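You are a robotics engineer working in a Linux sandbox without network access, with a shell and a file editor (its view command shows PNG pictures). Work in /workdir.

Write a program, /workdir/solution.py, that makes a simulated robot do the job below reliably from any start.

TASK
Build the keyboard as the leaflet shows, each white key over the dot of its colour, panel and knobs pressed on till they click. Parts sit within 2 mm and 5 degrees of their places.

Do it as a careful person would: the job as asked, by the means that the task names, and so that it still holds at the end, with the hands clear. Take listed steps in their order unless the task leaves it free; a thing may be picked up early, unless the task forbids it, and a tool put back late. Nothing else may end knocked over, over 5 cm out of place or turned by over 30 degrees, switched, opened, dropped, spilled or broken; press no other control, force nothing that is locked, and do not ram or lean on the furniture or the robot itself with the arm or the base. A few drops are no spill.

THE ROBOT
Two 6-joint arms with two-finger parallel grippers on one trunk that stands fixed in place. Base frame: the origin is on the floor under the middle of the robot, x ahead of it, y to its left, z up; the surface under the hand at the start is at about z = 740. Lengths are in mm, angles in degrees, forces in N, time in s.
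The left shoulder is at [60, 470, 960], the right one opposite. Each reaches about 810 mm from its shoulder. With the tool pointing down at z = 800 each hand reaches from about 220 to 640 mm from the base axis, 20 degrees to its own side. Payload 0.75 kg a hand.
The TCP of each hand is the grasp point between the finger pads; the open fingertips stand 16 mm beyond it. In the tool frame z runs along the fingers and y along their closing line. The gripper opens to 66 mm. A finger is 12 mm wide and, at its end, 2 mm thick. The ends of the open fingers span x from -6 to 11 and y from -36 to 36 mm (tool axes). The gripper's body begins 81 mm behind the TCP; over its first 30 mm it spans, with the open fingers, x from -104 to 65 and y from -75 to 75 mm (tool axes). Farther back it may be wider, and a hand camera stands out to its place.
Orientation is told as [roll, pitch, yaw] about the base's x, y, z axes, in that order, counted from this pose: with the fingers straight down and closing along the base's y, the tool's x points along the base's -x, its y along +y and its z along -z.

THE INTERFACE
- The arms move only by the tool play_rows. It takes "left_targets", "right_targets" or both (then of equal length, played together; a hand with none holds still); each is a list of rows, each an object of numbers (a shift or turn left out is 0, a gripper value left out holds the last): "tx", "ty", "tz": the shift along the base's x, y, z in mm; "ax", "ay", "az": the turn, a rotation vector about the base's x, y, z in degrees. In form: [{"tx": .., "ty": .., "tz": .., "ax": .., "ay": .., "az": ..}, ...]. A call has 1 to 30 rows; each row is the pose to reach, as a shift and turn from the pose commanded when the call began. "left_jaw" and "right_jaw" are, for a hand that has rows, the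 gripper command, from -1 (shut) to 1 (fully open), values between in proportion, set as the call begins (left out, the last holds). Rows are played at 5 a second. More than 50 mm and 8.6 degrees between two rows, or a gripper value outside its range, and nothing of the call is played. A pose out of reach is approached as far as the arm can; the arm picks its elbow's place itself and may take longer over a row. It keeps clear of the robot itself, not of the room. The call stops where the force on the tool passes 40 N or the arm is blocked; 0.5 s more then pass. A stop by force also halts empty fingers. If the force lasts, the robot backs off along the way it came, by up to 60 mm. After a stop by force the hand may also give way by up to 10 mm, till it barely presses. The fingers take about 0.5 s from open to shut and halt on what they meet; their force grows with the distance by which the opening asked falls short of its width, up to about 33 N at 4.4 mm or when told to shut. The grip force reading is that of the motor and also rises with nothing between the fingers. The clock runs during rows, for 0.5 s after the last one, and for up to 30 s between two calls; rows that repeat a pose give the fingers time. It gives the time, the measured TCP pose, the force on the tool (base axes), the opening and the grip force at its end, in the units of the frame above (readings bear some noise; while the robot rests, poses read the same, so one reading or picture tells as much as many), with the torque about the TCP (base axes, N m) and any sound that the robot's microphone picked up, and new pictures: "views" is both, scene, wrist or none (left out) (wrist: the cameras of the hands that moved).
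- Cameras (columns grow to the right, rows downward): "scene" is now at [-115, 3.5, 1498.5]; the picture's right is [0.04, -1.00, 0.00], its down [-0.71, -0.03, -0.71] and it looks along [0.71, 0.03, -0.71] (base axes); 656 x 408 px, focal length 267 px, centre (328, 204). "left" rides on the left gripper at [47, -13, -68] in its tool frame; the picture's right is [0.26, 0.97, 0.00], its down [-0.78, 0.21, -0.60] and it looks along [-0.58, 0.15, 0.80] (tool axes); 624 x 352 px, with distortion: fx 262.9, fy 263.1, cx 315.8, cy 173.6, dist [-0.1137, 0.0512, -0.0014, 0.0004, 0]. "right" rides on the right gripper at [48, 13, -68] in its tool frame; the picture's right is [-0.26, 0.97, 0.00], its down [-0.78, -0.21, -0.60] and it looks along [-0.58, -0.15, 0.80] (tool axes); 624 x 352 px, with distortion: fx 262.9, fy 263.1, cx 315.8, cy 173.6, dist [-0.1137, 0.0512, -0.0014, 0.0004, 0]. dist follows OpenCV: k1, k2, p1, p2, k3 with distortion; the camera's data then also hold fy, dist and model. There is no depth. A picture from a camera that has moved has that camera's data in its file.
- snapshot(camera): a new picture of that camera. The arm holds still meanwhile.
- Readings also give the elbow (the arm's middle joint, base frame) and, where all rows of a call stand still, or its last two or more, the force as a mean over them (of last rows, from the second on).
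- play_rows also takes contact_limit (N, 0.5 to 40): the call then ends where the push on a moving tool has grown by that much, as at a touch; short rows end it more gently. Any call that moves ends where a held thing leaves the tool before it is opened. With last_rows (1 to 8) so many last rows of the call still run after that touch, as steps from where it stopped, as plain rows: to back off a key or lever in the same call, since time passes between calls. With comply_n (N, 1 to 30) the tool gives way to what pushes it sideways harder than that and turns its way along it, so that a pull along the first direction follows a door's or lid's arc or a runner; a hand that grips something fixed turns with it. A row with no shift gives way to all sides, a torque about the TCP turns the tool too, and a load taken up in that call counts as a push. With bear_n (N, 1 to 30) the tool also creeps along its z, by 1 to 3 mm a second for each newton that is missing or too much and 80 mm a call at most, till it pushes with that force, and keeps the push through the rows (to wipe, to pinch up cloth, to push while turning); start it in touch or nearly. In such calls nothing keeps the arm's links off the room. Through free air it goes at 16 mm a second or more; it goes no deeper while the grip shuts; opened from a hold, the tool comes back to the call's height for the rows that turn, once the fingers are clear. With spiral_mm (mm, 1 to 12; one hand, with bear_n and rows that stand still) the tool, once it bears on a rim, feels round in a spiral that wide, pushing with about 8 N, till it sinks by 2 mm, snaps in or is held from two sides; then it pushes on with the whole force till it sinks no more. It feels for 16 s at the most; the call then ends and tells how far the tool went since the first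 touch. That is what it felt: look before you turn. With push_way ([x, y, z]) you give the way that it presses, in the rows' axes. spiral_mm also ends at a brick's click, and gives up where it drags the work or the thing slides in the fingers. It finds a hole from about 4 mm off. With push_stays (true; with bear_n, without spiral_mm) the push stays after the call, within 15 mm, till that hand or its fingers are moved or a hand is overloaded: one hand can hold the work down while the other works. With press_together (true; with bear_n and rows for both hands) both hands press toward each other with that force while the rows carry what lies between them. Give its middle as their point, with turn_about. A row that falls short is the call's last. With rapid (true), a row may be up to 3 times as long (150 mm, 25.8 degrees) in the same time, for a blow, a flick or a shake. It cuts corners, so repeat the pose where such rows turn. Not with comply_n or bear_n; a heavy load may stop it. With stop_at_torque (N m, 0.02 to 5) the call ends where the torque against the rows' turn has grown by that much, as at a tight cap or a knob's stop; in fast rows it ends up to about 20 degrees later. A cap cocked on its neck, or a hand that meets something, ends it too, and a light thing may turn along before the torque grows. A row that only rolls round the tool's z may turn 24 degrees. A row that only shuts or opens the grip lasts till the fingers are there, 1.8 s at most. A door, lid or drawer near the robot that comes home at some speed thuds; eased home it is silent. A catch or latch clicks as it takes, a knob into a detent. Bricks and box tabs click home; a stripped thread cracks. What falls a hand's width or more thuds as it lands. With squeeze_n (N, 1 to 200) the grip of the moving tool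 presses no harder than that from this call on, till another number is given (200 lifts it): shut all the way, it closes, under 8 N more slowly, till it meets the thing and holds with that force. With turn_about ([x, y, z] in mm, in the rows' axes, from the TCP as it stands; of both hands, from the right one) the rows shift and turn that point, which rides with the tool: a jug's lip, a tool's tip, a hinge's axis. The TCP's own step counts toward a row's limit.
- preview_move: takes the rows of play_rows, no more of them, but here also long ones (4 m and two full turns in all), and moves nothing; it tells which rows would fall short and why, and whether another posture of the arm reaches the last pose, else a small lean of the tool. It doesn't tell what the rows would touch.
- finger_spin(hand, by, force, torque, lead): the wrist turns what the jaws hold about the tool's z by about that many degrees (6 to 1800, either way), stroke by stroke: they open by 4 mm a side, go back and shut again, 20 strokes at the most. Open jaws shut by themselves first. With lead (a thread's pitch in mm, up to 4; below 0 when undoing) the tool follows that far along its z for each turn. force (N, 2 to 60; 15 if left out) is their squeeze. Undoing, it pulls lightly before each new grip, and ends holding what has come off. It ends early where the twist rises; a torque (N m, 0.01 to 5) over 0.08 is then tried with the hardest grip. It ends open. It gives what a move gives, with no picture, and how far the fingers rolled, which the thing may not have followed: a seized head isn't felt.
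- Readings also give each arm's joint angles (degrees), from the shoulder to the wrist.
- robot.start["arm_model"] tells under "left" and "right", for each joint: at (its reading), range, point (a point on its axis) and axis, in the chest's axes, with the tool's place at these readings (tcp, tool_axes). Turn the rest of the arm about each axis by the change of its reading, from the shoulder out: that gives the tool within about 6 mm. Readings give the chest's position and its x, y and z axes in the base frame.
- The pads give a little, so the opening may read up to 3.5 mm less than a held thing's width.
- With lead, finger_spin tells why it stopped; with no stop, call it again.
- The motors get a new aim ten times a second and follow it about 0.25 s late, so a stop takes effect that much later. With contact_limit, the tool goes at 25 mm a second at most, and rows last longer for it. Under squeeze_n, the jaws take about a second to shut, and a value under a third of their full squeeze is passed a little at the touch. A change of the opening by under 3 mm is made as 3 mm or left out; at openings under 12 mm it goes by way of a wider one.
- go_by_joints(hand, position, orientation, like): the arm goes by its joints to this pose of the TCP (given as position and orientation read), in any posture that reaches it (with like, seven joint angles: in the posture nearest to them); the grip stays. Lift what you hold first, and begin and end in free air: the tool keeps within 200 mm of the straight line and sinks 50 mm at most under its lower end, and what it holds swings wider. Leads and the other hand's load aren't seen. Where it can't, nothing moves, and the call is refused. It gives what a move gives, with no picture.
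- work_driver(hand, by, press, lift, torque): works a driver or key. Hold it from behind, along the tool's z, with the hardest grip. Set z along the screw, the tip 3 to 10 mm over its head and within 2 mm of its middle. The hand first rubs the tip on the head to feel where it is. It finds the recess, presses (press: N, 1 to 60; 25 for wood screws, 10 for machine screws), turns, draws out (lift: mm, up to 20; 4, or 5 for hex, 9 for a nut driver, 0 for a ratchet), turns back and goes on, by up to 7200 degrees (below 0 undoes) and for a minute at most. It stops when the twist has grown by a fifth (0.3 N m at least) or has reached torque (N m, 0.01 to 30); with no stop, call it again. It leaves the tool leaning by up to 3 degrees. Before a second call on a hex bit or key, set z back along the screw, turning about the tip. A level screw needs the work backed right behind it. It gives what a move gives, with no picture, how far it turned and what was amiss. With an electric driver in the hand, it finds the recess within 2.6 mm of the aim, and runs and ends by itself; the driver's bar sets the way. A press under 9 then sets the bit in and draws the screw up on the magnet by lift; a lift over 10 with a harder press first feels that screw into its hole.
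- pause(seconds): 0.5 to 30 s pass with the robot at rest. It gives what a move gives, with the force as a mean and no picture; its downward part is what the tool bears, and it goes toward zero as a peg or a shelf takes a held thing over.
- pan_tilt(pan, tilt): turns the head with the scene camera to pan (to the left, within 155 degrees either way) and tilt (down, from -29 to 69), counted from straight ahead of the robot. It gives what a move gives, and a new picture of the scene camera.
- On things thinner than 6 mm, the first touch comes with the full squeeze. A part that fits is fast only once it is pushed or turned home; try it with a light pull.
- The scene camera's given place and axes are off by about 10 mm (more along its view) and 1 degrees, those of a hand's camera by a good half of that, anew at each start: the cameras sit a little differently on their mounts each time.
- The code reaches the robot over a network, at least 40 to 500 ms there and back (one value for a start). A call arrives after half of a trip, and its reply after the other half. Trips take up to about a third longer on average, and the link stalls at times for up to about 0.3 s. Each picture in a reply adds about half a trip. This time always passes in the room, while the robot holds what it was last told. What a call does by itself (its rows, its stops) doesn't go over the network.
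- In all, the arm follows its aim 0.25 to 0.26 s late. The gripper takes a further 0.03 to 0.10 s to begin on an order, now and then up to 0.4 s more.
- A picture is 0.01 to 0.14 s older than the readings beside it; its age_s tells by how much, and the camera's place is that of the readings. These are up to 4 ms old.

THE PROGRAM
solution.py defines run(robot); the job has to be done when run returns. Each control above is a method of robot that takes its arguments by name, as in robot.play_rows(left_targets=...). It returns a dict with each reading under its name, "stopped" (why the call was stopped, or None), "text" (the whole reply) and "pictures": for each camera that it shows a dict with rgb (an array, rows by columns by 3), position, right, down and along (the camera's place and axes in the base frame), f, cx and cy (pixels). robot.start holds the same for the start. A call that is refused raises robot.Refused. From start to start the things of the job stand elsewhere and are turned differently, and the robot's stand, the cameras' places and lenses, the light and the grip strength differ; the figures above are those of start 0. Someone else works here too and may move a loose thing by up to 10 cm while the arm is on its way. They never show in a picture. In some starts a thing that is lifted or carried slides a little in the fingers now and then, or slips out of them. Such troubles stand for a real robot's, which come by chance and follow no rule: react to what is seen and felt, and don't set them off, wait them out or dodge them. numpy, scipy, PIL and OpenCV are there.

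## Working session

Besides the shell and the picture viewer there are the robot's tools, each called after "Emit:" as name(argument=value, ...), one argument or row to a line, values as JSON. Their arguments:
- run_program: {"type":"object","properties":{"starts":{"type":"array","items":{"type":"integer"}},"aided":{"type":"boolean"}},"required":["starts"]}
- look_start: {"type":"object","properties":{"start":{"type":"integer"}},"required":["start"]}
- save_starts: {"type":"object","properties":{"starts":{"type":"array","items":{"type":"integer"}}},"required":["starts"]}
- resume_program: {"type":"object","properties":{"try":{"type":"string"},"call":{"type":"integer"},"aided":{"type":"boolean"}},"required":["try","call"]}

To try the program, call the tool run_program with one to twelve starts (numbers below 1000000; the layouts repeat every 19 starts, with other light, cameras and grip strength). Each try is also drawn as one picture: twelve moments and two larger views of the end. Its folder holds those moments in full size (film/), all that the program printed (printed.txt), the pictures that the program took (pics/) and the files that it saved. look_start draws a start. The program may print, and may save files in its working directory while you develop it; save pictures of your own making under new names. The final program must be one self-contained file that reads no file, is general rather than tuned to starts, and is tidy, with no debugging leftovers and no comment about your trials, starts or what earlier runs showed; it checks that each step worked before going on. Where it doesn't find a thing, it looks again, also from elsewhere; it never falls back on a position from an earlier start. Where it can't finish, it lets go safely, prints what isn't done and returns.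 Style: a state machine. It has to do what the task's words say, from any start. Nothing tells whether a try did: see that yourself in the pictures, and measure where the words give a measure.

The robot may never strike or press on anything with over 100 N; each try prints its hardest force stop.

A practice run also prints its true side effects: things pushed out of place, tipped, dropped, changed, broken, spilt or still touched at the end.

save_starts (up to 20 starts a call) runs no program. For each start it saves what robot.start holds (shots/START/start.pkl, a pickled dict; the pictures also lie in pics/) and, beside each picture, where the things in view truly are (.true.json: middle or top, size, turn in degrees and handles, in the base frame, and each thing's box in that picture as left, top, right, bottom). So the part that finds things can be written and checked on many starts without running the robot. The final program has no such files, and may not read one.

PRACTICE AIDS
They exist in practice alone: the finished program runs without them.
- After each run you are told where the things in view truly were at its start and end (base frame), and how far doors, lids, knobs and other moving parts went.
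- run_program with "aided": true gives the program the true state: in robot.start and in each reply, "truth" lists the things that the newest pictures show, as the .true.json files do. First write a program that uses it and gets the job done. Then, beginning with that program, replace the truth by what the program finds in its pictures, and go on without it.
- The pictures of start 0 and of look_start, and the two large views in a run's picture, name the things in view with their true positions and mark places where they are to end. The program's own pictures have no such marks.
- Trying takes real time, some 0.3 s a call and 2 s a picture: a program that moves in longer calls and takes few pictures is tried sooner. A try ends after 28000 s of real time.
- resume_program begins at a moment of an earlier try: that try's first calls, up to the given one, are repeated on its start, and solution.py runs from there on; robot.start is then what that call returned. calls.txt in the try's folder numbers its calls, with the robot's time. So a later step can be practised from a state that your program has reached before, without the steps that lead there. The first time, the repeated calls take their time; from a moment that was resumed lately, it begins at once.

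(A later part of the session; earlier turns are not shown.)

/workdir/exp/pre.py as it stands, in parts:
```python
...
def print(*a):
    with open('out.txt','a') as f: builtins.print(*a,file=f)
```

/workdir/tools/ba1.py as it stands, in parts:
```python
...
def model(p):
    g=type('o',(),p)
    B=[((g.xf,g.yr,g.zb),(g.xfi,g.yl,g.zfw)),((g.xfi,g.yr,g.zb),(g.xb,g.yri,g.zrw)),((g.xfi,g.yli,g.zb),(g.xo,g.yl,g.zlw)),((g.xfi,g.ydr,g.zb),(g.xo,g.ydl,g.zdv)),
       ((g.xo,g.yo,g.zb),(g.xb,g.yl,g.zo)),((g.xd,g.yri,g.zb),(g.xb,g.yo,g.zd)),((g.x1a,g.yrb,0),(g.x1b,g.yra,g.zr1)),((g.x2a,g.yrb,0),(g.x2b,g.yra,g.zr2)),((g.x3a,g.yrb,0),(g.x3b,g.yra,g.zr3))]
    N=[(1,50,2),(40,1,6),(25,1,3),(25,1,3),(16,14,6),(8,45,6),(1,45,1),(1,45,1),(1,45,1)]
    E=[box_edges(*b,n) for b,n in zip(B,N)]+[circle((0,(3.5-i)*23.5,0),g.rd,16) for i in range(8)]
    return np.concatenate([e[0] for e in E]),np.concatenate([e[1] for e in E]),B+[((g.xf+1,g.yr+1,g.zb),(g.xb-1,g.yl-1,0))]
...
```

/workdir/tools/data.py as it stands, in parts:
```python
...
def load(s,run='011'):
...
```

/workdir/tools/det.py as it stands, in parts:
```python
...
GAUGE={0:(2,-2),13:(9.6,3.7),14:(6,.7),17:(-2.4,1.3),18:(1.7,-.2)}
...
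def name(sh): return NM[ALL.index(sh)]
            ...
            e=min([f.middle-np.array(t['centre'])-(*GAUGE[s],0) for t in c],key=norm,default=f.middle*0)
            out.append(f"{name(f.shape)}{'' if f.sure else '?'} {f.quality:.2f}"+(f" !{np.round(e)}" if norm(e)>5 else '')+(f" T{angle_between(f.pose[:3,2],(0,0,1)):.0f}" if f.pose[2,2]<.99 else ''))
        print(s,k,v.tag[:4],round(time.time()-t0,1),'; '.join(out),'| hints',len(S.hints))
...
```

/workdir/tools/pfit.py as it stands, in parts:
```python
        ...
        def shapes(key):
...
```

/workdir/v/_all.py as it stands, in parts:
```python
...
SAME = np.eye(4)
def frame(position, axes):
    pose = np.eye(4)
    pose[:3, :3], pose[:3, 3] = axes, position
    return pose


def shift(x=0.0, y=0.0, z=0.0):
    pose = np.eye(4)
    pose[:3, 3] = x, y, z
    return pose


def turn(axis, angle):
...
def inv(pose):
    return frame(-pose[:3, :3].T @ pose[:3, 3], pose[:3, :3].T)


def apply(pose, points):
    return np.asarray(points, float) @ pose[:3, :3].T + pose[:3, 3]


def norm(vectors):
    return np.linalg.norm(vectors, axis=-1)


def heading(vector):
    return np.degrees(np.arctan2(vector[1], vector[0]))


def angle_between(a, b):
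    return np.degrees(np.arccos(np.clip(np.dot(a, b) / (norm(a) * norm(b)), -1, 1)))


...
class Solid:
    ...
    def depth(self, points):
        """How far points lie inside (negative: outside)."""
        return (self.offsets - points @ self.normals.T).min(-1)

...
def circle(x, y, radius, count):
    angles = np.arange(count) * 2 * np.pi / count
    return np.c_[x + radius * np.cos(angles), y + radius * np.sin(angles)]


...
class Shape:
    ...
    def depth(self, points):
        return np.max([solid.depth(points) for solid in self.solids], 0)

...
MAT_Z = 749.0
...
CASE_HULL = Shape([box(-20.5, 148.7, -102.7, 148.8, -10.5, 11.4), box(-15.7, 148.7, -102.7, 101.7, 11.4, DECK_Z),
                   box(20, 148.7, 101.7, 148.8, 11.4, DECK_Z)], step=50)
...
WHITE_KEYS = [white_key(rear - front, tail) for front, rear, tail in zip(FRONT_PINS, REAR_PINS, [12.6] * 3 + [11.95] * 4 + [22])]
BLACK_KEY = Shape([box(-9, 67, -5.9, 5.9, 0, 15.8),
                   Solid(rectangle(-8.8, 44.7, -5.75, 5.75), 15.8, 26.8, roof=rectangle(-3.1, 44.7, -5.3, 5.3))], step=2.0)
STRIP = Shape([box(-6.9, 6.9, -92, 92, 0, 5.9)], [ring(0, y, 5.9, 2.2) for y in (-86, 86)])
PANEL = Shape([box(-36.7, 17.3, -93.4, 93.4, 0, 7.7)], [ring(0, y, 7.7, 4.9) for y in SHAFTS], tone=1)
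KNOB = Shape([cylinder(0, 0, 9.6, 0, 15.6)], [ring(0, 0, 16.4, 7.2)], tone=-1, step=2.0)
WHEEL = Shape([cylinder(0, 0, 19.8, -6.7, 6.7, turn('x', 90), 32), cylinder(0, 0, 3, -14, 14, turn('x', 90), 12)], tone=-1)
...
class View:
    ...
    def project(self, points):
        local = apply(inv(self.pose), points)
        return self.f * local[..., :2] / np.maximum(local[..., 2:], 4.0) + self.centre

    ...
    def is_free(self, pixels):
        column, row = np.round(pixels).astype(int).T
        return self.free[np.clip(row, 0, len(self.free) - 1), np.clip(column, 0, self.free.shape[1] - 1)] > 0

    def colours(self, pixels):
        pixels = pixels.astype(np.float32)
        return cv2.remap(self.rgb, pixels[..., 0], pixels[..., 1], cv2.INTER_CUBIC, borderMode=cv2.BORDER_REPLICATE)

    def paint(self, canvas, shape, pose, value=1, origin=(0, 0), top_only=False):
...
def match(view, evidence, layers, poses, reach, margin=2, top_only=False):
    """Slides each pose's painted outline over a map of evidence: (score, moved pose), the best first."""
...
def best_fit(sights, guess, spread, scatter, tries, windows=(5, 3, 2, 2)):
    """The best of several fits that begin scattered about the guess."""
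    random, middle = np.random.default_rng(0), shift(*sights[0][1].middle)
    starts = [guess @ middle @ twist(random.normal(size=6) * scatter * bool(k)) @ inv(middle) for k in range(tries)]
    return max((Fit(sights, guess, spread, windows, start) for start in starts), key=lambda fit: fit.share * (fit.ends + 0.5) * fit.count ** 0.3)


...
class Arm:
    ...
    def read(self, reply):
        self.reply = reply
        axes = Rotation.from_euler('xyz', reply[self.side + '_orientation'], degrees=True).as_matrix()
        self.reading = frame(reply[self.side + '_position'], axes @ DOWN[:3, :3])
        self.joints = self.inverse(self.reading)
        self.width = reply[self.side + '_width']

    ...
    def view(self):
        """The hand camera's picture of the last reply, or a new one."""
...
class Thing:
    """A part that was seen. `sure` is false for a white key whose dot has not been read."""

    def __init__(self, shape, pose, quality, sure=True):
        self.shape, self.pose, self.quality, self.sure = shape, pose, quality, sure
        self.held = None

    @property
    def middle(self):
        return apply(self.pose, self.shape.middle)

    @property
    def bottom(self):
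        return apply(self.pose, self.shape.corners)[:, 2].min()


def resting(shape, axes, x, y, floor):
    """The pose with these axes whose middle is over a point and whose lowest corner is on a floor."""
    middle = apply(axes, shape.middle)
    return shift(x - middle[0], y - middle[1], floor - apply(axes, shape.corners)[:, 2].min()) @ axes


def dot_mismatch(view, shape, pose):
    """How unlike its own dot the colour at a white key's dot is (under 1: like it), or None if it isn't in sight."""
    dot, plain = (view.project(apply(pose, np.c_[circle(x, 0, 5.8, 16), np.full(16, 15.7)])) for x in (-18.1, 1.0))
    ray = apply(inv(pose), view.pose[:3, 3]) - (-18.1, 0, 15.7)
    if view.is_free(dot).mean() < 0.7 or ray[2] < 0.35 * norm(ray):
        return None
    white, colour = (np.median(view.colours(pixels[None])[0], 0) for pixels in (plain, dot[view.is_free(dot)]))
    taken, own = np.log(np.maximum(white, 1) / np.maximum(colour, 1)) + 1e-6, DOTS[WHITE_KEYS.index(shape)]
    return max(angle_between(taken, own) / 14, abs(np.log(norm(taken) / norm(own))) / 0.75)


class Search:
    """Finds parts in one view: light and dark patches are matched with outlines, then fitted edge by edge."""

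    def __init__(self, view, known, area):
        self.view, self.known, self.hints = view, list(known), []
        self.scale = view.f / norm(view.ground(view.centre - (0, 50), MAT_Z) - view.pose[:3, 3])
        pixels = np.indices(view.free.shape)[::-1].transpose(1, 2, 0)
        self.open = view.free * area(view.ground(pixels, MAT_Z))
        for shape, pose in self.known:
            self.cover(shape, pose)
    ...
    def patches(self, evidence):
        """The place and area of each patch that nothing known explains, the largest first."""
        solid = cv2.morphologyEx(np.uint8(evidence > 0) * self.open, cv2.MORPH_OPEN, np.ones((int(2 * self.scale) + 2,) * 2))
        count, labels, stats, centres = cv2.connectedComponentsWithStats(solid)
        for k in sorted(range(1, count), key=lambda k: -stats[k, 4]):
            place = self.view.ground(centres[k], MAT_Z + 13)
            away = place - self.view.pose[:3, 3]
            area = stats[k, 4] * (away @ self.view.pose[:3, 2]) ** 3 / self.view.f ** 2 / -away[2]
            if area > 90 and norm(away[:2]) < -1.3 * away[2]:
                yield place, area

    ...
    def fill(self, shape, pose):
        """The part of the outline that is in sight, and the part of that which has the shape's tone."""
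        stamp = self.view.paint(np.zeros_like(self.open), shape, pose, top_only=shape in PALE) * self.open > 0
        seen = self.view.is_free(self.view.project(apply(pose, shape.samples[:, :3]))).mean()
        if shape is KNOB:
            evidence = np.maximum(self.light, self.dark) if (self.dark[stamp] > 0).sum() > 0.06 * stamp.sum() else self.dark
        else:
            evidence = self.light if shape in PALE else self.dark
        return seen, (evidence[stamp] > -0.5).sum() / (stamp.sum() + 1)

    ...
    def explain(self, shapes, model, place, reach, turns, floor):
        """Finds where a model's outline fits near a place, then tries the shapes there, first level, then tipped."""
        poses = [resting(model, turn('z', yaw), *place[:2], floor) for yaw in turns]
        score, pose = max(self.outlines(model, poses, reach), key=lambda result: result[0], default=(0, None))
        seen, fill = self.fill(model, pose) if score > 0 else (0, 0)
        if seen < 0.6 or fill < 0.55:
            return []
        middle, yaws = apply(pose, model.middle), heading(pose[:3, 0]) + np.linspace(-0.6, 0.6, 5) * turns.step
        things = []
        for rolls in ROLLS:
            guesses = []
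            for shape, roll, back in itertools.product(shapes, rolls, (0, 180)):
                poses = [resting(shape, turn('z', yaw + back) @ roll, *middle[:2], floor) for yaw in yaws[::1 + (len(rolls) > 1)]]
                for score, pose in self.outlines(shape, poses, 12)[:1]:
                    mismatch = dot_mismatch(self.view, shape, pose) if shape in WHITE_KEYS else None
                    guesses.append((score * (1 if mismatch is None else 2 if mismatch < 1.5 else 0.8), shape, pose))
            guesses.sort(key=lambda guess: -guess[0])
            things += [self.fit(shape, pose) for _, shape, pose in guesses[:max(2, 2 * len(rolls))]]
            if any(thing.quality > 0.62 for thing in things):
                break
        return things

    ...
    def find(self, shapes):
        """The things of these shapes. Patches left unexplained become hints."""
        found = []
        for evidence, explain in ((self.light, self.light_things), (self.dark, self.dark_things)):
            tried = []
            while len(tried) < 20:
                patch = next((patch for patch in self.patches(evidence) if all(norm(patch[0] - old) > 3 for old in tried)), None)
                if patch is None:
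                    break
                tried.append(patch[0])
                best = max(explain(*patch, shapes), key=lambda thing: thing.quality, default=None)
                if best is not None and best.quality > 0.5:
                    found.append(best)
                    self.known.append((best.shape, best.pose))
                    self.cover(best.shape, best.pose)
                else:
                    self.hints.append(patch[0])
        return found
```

```bash
cd /workdir; cat > src/60_finding.py <<'E'
# ---------------------------------------------------------------- finding the loose parts

# How much of the red, green and blue light each key's dot takes away.
DOTS = [(0.28, 1.18, 1.29), (0.06, 0.49, 0.95), (0.03, 0.14, 0.85), (0.87, 0.49, 0.89),
        (1.07, 0.40, 0.42), (1.02, 0.79, 0.38), (0.63, 0.97, 0.43), (0.01, 0.26, 0.19)]
PALE = WHITE_KEYS + [STRIP, PANEL]
TIPPED = {BLACK_KEY: (90, -90), WHEEL: (68, -68), KNOB: (90,), STRIP: (), PANEL: (),
          **{key: (25, -25, 90, -90, 180) for key in WHITE_KEYS}}
SPIN_AXIS = {KNOB: 2, WHEEL: 1}


class Thing:
    """A part that was seen. `sure` is false for a white key whose dot has not been read."""

    def __init__(self, shape, pose, quality, sure=True, distance=0.0):
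        self.shape, self.pose, self.quality, self.sure = shape, squared(shape, pose), quality, sure
        self.rank = quality + 0.2 * sure - distance / 1500
        self.held = None

    @property
    def middle(self):
        return apply(self.pose, self.shape.middle)

    @property
    def bottom(self):
        return apply(self.pose, self.shape.corners)[:, 2].min()

    def overlaps(self, other):
        core = self.shape.middle + np.linspace(-0.4, 0.4, 21)[:, None] * (self.shape.high - self.shape.low) * longest(self.shape)
        return (other.shape.depth(apply(inv(other.pose) @ self.pose, core)) > -2).mean() > 0.25


def longest(shape):
    return np.eye(3)[np.argmax(shape.high - shape.low)]


def squared(shape, pose):
    """Of the poses in which a symmetric part looks the same, the plainest."""
    if shape in (STRIP, WHEEL) and pose[1, 1] < 0:
        pose = pose @ turn('z', 180)
    if shape is WHEEL:
        return pose @ turn('y', np.degrees(np.arctan2(pose[2, 0], pose[2, 2])))
    if shape is KNOB:
        way = pose[0, :2] if abs(pose[2, 2]) > 0.8 else (pose[2, 1], -pose[2, 0])
        return pose @ turn('z', heading(way))
    return pose


def resting(shape, axes, x, y, floor):
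    """The pose with these axes whose middle is over a point and whose lowest corner is on a floor."""
    middle = apply(axes, shape.middle)
    return shift(x - middle[0], y - middle[1], floor - apply(axes, shape.corners)[:, 2].min()) @ axes


def freedom(shape, pose, across, height, tilt, yaw):
    """A spread that is given for level and upright ways, in the shape's own frame."""
    upright = pose[2, :3] ** 2
    spread = np.r_[across ** (1 - upright) * height ** upright, tilt ** (1 - upright) * yaw ** upright]
    if shape in SPIN_AXIS:
        spread[3 + SPIN_AXIS[shape]] = 0.001
    return spread


def dot_mismatch(view, shape, pose):
    """How unlike its own dot the colour at a white key's dot is (under 1: like it), or None if it isn't in sight."""
    dot, plain = (view.project(apply(pose, np.c_[circle(x, 0, 5.8, 16), np.full(16, 15.7)])) for x in (-18.1, 1.0))
    ray = apply(inv(pose), view.pose[:3, 3]) - (-18.1, 0, 15.7)
    if view.is_free(dot).mean() < 0.7 or ray[2] < 0.35 * norm(ray):
        return None
    white, colour = (np.median(view.colours(pixels[None])[0], 0) for pixels in (plain, dot[view.is_free(dot)]))
    taken, own = np.log(np.maximum(white, 1) / np.maximum(colour, 1)) + 1e-6, DOTS[WHITE_KEYS.index(shape)]
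    return max(angle_between(taken, own) / 14, abs(np.log(norm(taken) / norm(own))) / 0.75)


class Search:
    """Finds parts in one view: light and dark patches are matched with outlines, then fitted edge by edge."""

    def __init__(self, view, known, area, floor=MAT_Z - 3):
        self.view, self.known, self.floor, self.hints = view, list(known), floor, []
        self.scale = view.f / norm(view.ground(view.centre - (0, 50), floor) - view.pose[:3, 3])
        ground = view.ground(np.indices(view.free.shape)[::-1].transpose(1, 2, 0), floor + 8)
        self.open = view.free * area(ground) * (norm(ground - view.pose[:3, 3]) < 1.8 * (view.pose[2, 3] - floor))
        for shape, pose in self.known:
            self.cover(shape, pose)
        red, green, blue = cv2.split(cv2.GaussianBlur(view.rgb, (0, 0), 0.7).clip(8, 255))
        usual = np.median(green[self.open > 0]) if self.open.any() else 128
        around = cv2.medianBlur(np.uint8(np.where(self.open > 0, green, usual)), min(int(70 * self.scale), 120) * 2 + 1)
        contrast = np.log(green / around)
        warmth, greenness = np.log((red + 10) / (blue + 10)), np.log((green + 10) / np.sqrt((red + 10) * (blue + 10)))
        mat = (self.open > 0) & (np.abs(warmth) < 0.2) & (np.abs(contrast) < 0.1)
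        warmth -= np.median(warmth[mat]) if mat.sum() > 2000 else 0
        grey = np.minimum((0.32 - np.abs(warmth - 0.03)) / 0.06, (0.11 - np.abs(greenness - 0.02)) / 0.03)
        self.light = np.minimum((contrast - 0.15) / 0.08, grey).clip(-1, 1).astype(np.float32)
        self.dark = np.minimum((-0.4 - contrast) / 0.3, grey + 1).clip(-1, 1).astype(np.float32)

    def cover(self, shape, pose):
        self.open[cv2.dilate(self.view.paint(np.zeros_like(self.open), shape, pose), np.ones((5, 5))) > 0] = 0

    def patches(self, evidence):
        """The place and area of each patch that nothing known explains, the largest first."""
        solid = cv2.morphologyEx(np.uint8(evidence > 0) * self.open, cv2.MORPH_OPEN, np.ones((int(2.5 * self.scale) + 2,) * 2))
        count, labels, stats, centres = cv2.connectedComponentsWithStats(solid)
        for k in sorted(range(1, count), key=lambda k: -stats[k, 4]):
            place = self.view.ground(centres[k], self.floor + 15)
            away = place - self.view.pose[:3, 3]
            area = stats[k, 4] * (away @ self.view.pose[:3, 2]) ** 3 / self.view.f ** 2 / -away[2]
            if area > 90:
                yield place, area

    def outlines(self, shape, poses, reach):
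        evidence = (self.light if shape in PALE else self.dark) * self.open
        return match(self.view, evidence, [(shape, 1)], poses, int(reach * self.scale) + 1, top_only=shape in PALE)

    def fill(self, shape, pose):
        """The part of the outline that is in sight, and the part of that which has the shape's tone."""
        stamp = self.view.paint(np.zeros_like(self.open), shape, pose, top_only=shape in PALE) * self.open > 0
        pixels = self.view.project(apply(pose, shape.samples[:, :3]))
        seen = self.view.is_free(pixels).mean() * stamp.any()
        if shape is KNOB:
            evidence = np.maximum(self.light, self.dark) if (self.dark[stamp] > 0).sum() > 0.06 * stamp.sum() else self.dark
        else:
            evidence = self.light if shape in PALE else self.dark
        return seen, (evidence[stamp] > -0.5).sum() / (stamp.sum() + 1)

    def fit(self, shape, pose, tries=3):
        """The thing that a guess leads to. One view tells height and tilt only for the pale parts."""
        spread = freedom(shape, pose, 8, 6, 5, 5) if shape in PALE else freedom(shape, pose, 8, 0.1, 0.3, 5)
        near = [item for item in self.known if norm(apply(item[1], item[0].middle) - pose[:3, 3]) < 60 + norm(item[0].high - item[0].low)]
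        fit = best_fit([(self.view, shape, near)], pose, spread, np.minimum(spread, (3, 1, 1, 2, 1, 1)), tries, (6, 4, 2.5, 2))
        seen, fill = self.fill(shape, fit.pose)
        quality, sure = (fit.share + fit.ends) / 2 * min(1, seen + 0.1) * min(1, fill / 0.7), True
        if shape in WHITE_KEYS:
            mismatch = dot_mismatch(self.view, shape, fit.pose)
            sure = mismatch is not None and mismatch < 1
            quality *= 1 - 0.05 * mismatch if sure else 0.5 if fit.pose[2, 2] > 0.6 else 0.9
        thing = Thing(shape, fit.pose, quality, sure, norm(fit.pose[:3, 3] - self.view.pose[:3, 3]))
        thing.quality *= self.floor - 16 < thing.bottom < self.floor + 45
        return thing

    def explain(self, shapes, model, place, reach, turns, lift=0):
        """Finds where a model's outline fits near a place, then tries the shapes there, first level, then tipped."""
        poses = [resting(model, turn('z', yaw), *place[:2], self.floor + lift) for yaw in turns]
        score, pose = max(self.outlines(model, poses, reach), key=lambda result: result[0], default=(0, None))
        seen, fill = self.fill(model, pose) if score > 0 else (0, 0)
        if seen < 0.6 or fill < 0.5:
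            return []
        middle, yaws = apply(pose, model.middle), heading(pose[:3, 0]) + np.linspace(-0.6, 0.6, 5) * turns.step
        things = []
        for rolls in ((0,), TIPPED[model]):
            guesses = []
            for shape, roll, back in itertools.product(shapes, rolls, (0, 180)):
                poses = [resting(shape, turn('z', yaw + back) @ turn('x', roll), *middle[:2], self.floor + lift)
                         for yaw in yaws[::1 + (len(rolls) > 2)]]
                for score, pose in self.outlines(shape, poses, 12)[:1]:
                    mismatch = dot_mismatch(self.view, shape, pose) if shape in WHITE_KEYS else None
                    guesses.append((score * (1 if mismatch is None else 2 if mismatch < 1.5 else 0.8), shape, pose))
            guesses.sort(key=lambda guess: -guess[0])
            things += [self.fit(shape, pose) for _, shape, pose in guesses[:2 * len(rolls)]]
            if any(thing.quality > 0.7 for thing in things):
                break
        return things

    def light_things(self, place, area, shapes):
        things, whites = [], [shape for shape in shapes if shape in WHITE_KEYS]
        if KNOB in shapes and area < 300:
            things.append(self.fit(KNOB, resting(KNOB, SAME, *place[:2], self.floor)))
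        if PANEL in shapes and area > 4000:
            things += self.explain([PANEL], PANEL, place, 50, range(0, 180, 5), 8)
        if whites and 500 < area and not any(thing.quality > 0.7 for thing in things):
            things += self.explain(whites, WHITE_KEYS[1], place, 40, range(0, 360, 7))
        if STRIP in shapes and 500 < area and not any(thing.quality > 0.7 for thing in things):
            things += self.explain([STRIP], STRIP, place, 60, range(0, 180, 4), 8)
        return things

    def dark_things(self, place, area, shapes):
        things = []
        if BLACK_KEY in shapes and area > 200:
            things += self.explain([BLACK_KEY], BLACK_KEY, place, 30, range(0, 360, 10))
        if WHEEL in shapes and 300 < area < 3000 and not any(thing.quality > 0.7 for thing in things):
            things += self.explain([WHEEL], WHEEL, place, 15, range(0, 180, 10), 5)
        if KNOB in shapes and 150 < area < 600 and not any(thing.quality > 0.5 for thing in things):
            things += self.explain([KNOB], KNOB, place, 10, range(0, 180, 30))
        return things

    def find(self, shapes):
        """The things of these shapes. Patches left unexplained become hints."""
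        found = []
        for evidence, explain in ((self.light, self.light_things), (self.dark, self.dark_things)):
            tried = []
            while len(tried) < 16:
                patch = next((patch for patch in self.patches(evidence) if all(norm(patch[0] - old) > 3 for old in tried)), None)
                if patch is None:
                    break
                tried.append(patch[0])
                best = max(explain(*patch, shapes), key=lambda thing: thing.quality, default=None)
                if best is not None and best.quality > 0.5:
                    found.append(best)
                    self.known.append((best.shape, best.pose))
                    self.cover(best.shape, best.pose)
                else:
                    self.hints.append(patch)
        return found


class Bench:
    """What is known of the table: the case, the parts fitted to it, the loose parts and unexplained patches."""

    def __init__(self, case):
        self.case, self.fitted, self.things, self.hints = case, [], [], []
        self.missing = [STRIP, *WHITE_KEYS, *[BLACK_KEY] * 5, WHEEL, PANEL, *[KNOB] * 3]

    def area(self, points):
        points = apply(inv(self.case), points)
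        return (points[..., 0] > -165) & (points[..., 0] < 250) & (np.abs(points[..., 1]) < 600)

    def fixtures(self):
        return [(CASE_HULL, self.case)] + [(shape, self.case) for shape in self.fitted]

    def observe(self, view):
        """Brings the list of loose things up to date with a view."""
        search = Search(view, self.fixtures(), self.area)
        pool, settled = [], []
        for thing in self.things:
            seen, fill = search.fill(thing.shape, thing.pose)
            again = [search.fit(thing.shape, thing.pose)] if seen > 0.6 else []
            pool += [other for other in again if other.quality > 0.5] + [thing] * int(seen < 0.5 or fill > 0.45)
            settled += [other for other in again if other.quality > 0.8 and other.sure]
        for thing in settled:
            search.cover(thing.shape, thing.pose)
        fresh = search.find(set(self.missing) & {*self.missing} and list(dict.fromkeys(self.missing)))
        self.things = []
        for thing in sorted(pool + fresh, key=lambda thing: -thing.rank):
            twins = sum(other.shape is thing.shape and other.sure for other in self.things)
            if twins < self.missing.count(thing.shape) + (not thing.sure) and not any(
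                    thing.overlaps(other) or other.overlaps(thing) for other in self.things):
                self.things.append(thing)
        self.hints = [hint for hint in self.hints if all(norm(hint[0] - new[0]) > 25 for new in search.hints)] + search.hints
E
sed -i 's/search.find(set(self.missing) & {\*self.missing} and list(dict.fromkeys(self.missing)))/search.find(list(dict.fromkeys(self.missing)))/' src/60_finding.py
cd tools; cat > det2.py <<'E'
from det import *
def report(B,things,s):
    out=[]; used=set()
    for f in B.things:
        c=[t for t in things if name(f.shape) in t['name']]
        t=min(c,key=lambda t:norm(f.middle-np.array(t['centre'])-(*GAUGE[s],0)),default=None)
        e=f.middle-np.array(t['centre'])-(*GAUGE[s],0) if t else f.middle*0
        dy=(heading(f.pose[:3,0])-t['yaw']-90+180)%360-180 if t and f.shape not in(KNOB,) else 0
        out.append(f"{name(f.shape)}{'' if f.sure else '?'} {f.quality:.2f}"+(f" !{np.round(e)}" if norm(e)>6 else '')+(f" T{angle_between(f.pose[:3,2],(0,0,1)):.0f}" if f.pose[2,2]<.99 else '')+(f' Y{dy:.0f}' if abs(dy)>5 else ''))
    print(s,len(B.things),'; '.join(out),'| hints',len(B.hints))
for s in map(int,sys.argv[1].split(',')):
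    L,arms,views,things=load(s); B=Bench(L['cal']['case'])
    for tags in (('survey',),('cal',),None):
        t0=time.time(); n=0
        for v in views:
            if (v.tag in tags if tags else v.tag not in('survey','cal','finger')): B.observe(v); n+=1
        print(tags,n,round(time.time()-t0,1),end=' '); report(B,things,s)
E
python3 det2.py 0,13,14,17,18
```

```text
('survey',) 10 14.1 0 19 teal 0.96; green 0.95; red 0.95; orange 0.94; purple 0.93; pink 0.92; control 0.93; blue 0.92; contact 0.90; knob 0.88; knob 0.83; knob 0.82; yellow 0.88; black 0.69; black 0.69 ![ 7.  0. -2.]; black 0.72 ![ 9. -2. -2.]; modul 0.59; black 0.61 ![3. 1. 6.]; black 0.57 | hints 41
('cal',) 12 14.8 0 19 teal 0.96; green 0.95; red 0.95; orange 0.94; yellow 0.92; purple 0.93; pink 0.92; control 0.93; blue 0.92; contact 0.90; knob 0.88; knob 0.83; knob 0.82; black 0.69; black 0.69 ![ 7.  0. -2.]; black 0.72 ![ 9. -2. -2.]; black 0.62 ![ 4.  5. -2.]; modul 0.59; black 0.61 ![3. 1. 6.] | hints 63
None 12 24.2 0 20 teal 0.94; green 0.90; red 0.95; orange 0.94; yellow 0.92; purple 0.93; pink 0.92; control 0.93; blue 0.92; contact 0.90; knob 0.88; knob 0.83; knob 0.82; modul 0.61; black 0.69; black 0.69 ![ 7.  0. -2.]; black 0.57; black 0.62 ![ 4.  5. -2.]; black 0.61 ![3. 1. 6.]; pink? 0.51 ![226. 448. -14.] T172 Y87 | hints 72
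('survey',) 10 18.1 13 18 red 0.96; orange 0.96; blue 0.95; purple 0.94; green 0.93; control 0.90; yellow 0.86; black 0.83; black 0.78; contact 0.75; knob 0.77; black 0.72; teal? 0.86 T177 Y-180; pink? 0.80 T89; modul 0.60; black 0.62 ![-5. -1.  6.]; knob 0.59; black 0.50 | hints 37
('cal',) 11 18.5 13 18 red 0.96; orange 0.96; blue 0.95; purple 0.94; green 0.93; control 0.90; yellow 0.86; black 0.83; black 0.78; knob 0.77; contact 0.75; black 0.70; teal? 0.86 T177 Y-180; pink? 0.80 T89; modul 0.60; black 0.62 ![-5. -1.  6.]; knob 0.59; black 0.50 | hints 64
None 12 30.0 13 18 control 0.97; green 0.93; red 0.96; orange 0.96; blue 0.95; purple 0.94; knob 0.84; yellow 0.86; black 0.83; black 0.78; black 0.72; contact 0.69; knob 0.77; teal? 0.86 T179 Y-180; pink? 0.80 T89; modul 0.60; black 0.62 ![-5. -1.  6.]; black 0.50 | hints 83
('survey',) 10 19.3 14 18 yellow 0.95; purple 0.95; orange 0.95; red 0.94; green 0.91; control 0.92; blue 0.89; pink 0.87; contact 0.75; black 0.70; black 0.71; knob 0.74; black 0.66; knob 0.63; black 0.63; black 0.68; modul 0.52; yellow? 0.57 ![260. 253.  -3.] T100 Y-139 | hints 43
('cal',) 12 16.5 14 18 yellow 0.95; purple 0.95; orange 0.95; red 0.94; green 0.91; control 0.92; blue 0.89; knob 0.86; pink 0.87; black 0.71; black 0.74; contact 0.75; black 0.72; knob 0.74; black 0.66; black 0.63; modul 0.52; yellow? 0.57 ![260. 253.  -3.] T100 Y-139 | hints 62
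None 12 26.3 14 16 blue 0.92; yellow 0.91; control 0.90; purple 0.90; orange 0.95; red 0.94; green 0.91; contact 0.82; knob 0.86; pink 0.87; black 0.76; black 0.63; black 0.72; black 0.60; knob 0.74; modul 0.52 | hints 80
('survey',) 10 14.6 17 20 blue 0.96; orange 0.95; purple 0.95; knob 0.93; green 0.93 T9; control 0.94; yellow 0.92; contact 0.92; red 0.90; knob 0.82; black 0.82; knob 0.80; teal 0.84; black 0.82; black 0.73; black 0.67; black 0.63 ![-5.  1.  5.] T90 Y162; modul 0.58; pink? 0.68 T142 Y179; pink? 0.51 ![-19.  -2.   7.] T167 | hints 34
('cal',) 12 15.9 17 19 blue 0.96; orange 0.95; purple 0.95; knob 0.93; green 0.93 T9; control 0.94; yellow 0.92; contact 0.92; red 0.90; knob 0.82; black 0.82; knob 0.80; teal 0.84; black 0.82; black 0.71; black 0.70; black 0.63 ![-5.  1.  5.] T90 Y162; modul 0.58; pink? 0.51 ![-19.  -2.   7.] T167 | hints 55
None 12 28.1 17 19 pink 0.90 T27; contact 0.90; blue 0.96; orange 0.95; knob 0.93; green 0.93 T9; knob 0.84; control 0.94; yellow 0.92; red 0.90; purple 0.73; black 0.82; knob 0.80; teal 0.84; black 0.82; black 0.70; black 0.70; modul 0.54; black 0.63 ![-5.  1.  5.] T90 Y162 | hints 73
('survey',) 10 14.8 18 16 purple 0.96; blue 0.94; pink 0.95; control 0.96; red 0.94; green 0.93; teal 0.93; orange 0.89; contact 0.86; knob 0.84; black 0.69; knob 0.67; black 0.59; green? 0.78 ![-104.  465.   -8.] T90 Y-93; modul 0.57; knob 0.54 | hints 39
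('cal',) 12 12.4 18 16 purple 0.96; blue 0.94; pink 0.95; control 0.96; red 0.94; green 0.93; teal 0.93; knob 0.90; orange 0.89; contact 0.86; black 0.78; black 0.76; knob 0.67; green? 0.78 ![-104.  465.   -8.] T90 Y-93; modul 0.57; knob 0.54 | hints 63
None 12 19.3 18 16 purple 0.95; pink 0.91; blue 0.94; control 0.96; red 0.94; green 0.93; teal 0.93; knob 0.90; orange 0.87; contact 0.81; black 0.78; black 0.76; knob 0.67; modul 0.51; green? 0.78 ![-104.  465.   -8.] T90 Y-93; knob 0.54 | hints 78
```

```bash
cd /workdir/tools; cat > t.py <<'E'
from data import *
L=pickle.load(open('/workdir/runs/013_start0/log.pkl','rb'))
r=L[3][1]; print({k:(v if k not in('pictures','truth','text') else '..') for k,v in r.items()}); print(r['text'][:1500])
E
python3 t.py; ls ../runs/013_start0 ../runs/013_start0/pics | head -30; head -5 ../runs/013_start0/calls.txt | cut -c1-200; grep -il "sound\|click\|thud" ../runs/*/*.txt | head; df -h /workdir | tail -1; du -sh ../runs; cat tab2.py; ls ../shots | head -30 | tr '\n' ' '
```

```text
{'stopped': None, 'text': '..', 't': 55.6, 'left_position': [431.0, 568.9, 955.1], 'left_orientation': [5.9, -0.9, -64.9], 'left_contact_force': [0.8, 0.7, -0.4], 'left_mean force': [1.33, 0.5, -0.43], 'left_ft_torque': [-0.02, 0.01, 0.02], 'left_width': 65.9, 'left_finger_force': 0.0, 'left_joint angles': [-14.8, 4.1, 0.0, 105.6, -0.2, 64.3, -79.7], 'left_elbow': [138.0, 490.9, 1255.0], 'right_position': [444.2, -209.2, 797.9], 'right_orientation': [2.6, 34.1, -172.9], 'right_contact_force': [0.0, 0.8, 3.2], 'right_mean force': [0.15, 0.47, 2.14], 'right_ft_torque': [-0.13, -0.04, -0.16], 'right_width': 0.0, 'right_finger_force': 26.0, 'right_joint angles': [43.3, 27.1, 0.0, 115.1, -65.2, 23.9, -85.2], 'right_elbow': [198.0, -340.0, 1200.0], "right joints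 allow a turn about the tool's z of": [260.0, -90.0], 'chest position': [-0.0, 0.1, 959.9], 'chest axes': [[1.0, 0.0, 0.0], [0.0, 1.0, 0.0], [0.0, 0.0, 1.0]], 'head pan, tilt': [0.0, 48.0], 'truth': '..', 'pictures': '..'}
t: 55.6
left_position: [431.0, 568.9, 955.1]
left_orientation: [5.9, -0.9, -64.9]
left_contact_force: [0.8, 0.7, -0.4]
left_mean force: [1.33, 0.5, -0.43]
left_ft_torque: [-0.02, 0.01, 0.02]
left_width: 65.9
left_finger_force: 0.0
left_joint angles: [-14.8, 4.1, 0.0, 105.6, -0.2, 64.3, -79.7]
left_elbow: [138.0, 490.9, 1255.0]
right_position: [444.2, -209.2, 797.9]
right_orientation: [2.6, 34.1, -172.9]
right_contact_force: [0.0, 0.8, 3.2]
right_mean force: [0.15, 0.47, 2.14]
right_ft_torque: [-0.13, -0.04, -0.16]
right_width: 0.0
right_finger_force: 26.0
right_joint angles: [43.3, 27.1, 0.0, 115.1, -65.2, 23.9, -85.2]
right_elbow: [198.0, -340.0, 1200.0]
right joints allow a turn about the tool's z of: [260.0, -90.0]
chest position: [-0.0, 0.1, 959.9]
chest axes: [[1.0, 0.0, 0.0], [0.0, 1.0, 0.0], [0.0, 0.0, 1.0]]
head pan, tilt: [0.0, 48.0]
../runs/013_start0:
calls.txt
film
film.png
log.pkl
out.txt
pics
printed.txt
solution.py

../runs/013_start0/pics:
000_left.json
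000_left.png
000_right.json
000_right.png
000_scene.json
000_scene.png
004_scene.json
004_scene.png
005_right.json
005_right.png
017_right.json
017_right.png
022_right.json
022_right.png
023_right.json
023_right.png
035_right.json
035_right.png
037_right.json
1 4.3 s play_rows
2 7.9 s play_rows
3 9.2 s pan_tilt
4 15.4 s play_rows
5 16.9 s play_rows
/dev/vda        252G  2.2G   79G   3% /
630M	../runs
import json,numpy as np
for s in range(19):
    T=json.load(open(f'/workdir/shots/{s}/pics/000_scene.true.json'))['things']
    p=[t for t in T if 'panel' in t['name']][0]['centre']; o=np.array(p)-(184,273,0)
    print(s,o[:2].astype(int),' '.join(f"{t['name'][:3]}({t['centre'][0]-o[0]:.0f},{t['centre'][1]-o[1]:.0f},{(t['yaw']+90+180)%360-180:.0f}{',T%d'%t['tilt'] if t['tilt'] else ''})" for t in T if 'key' in t['name']))
0 1 10 11 12 13 14 15 16 17 18 2 3 4 5 6 7 8 9 
```

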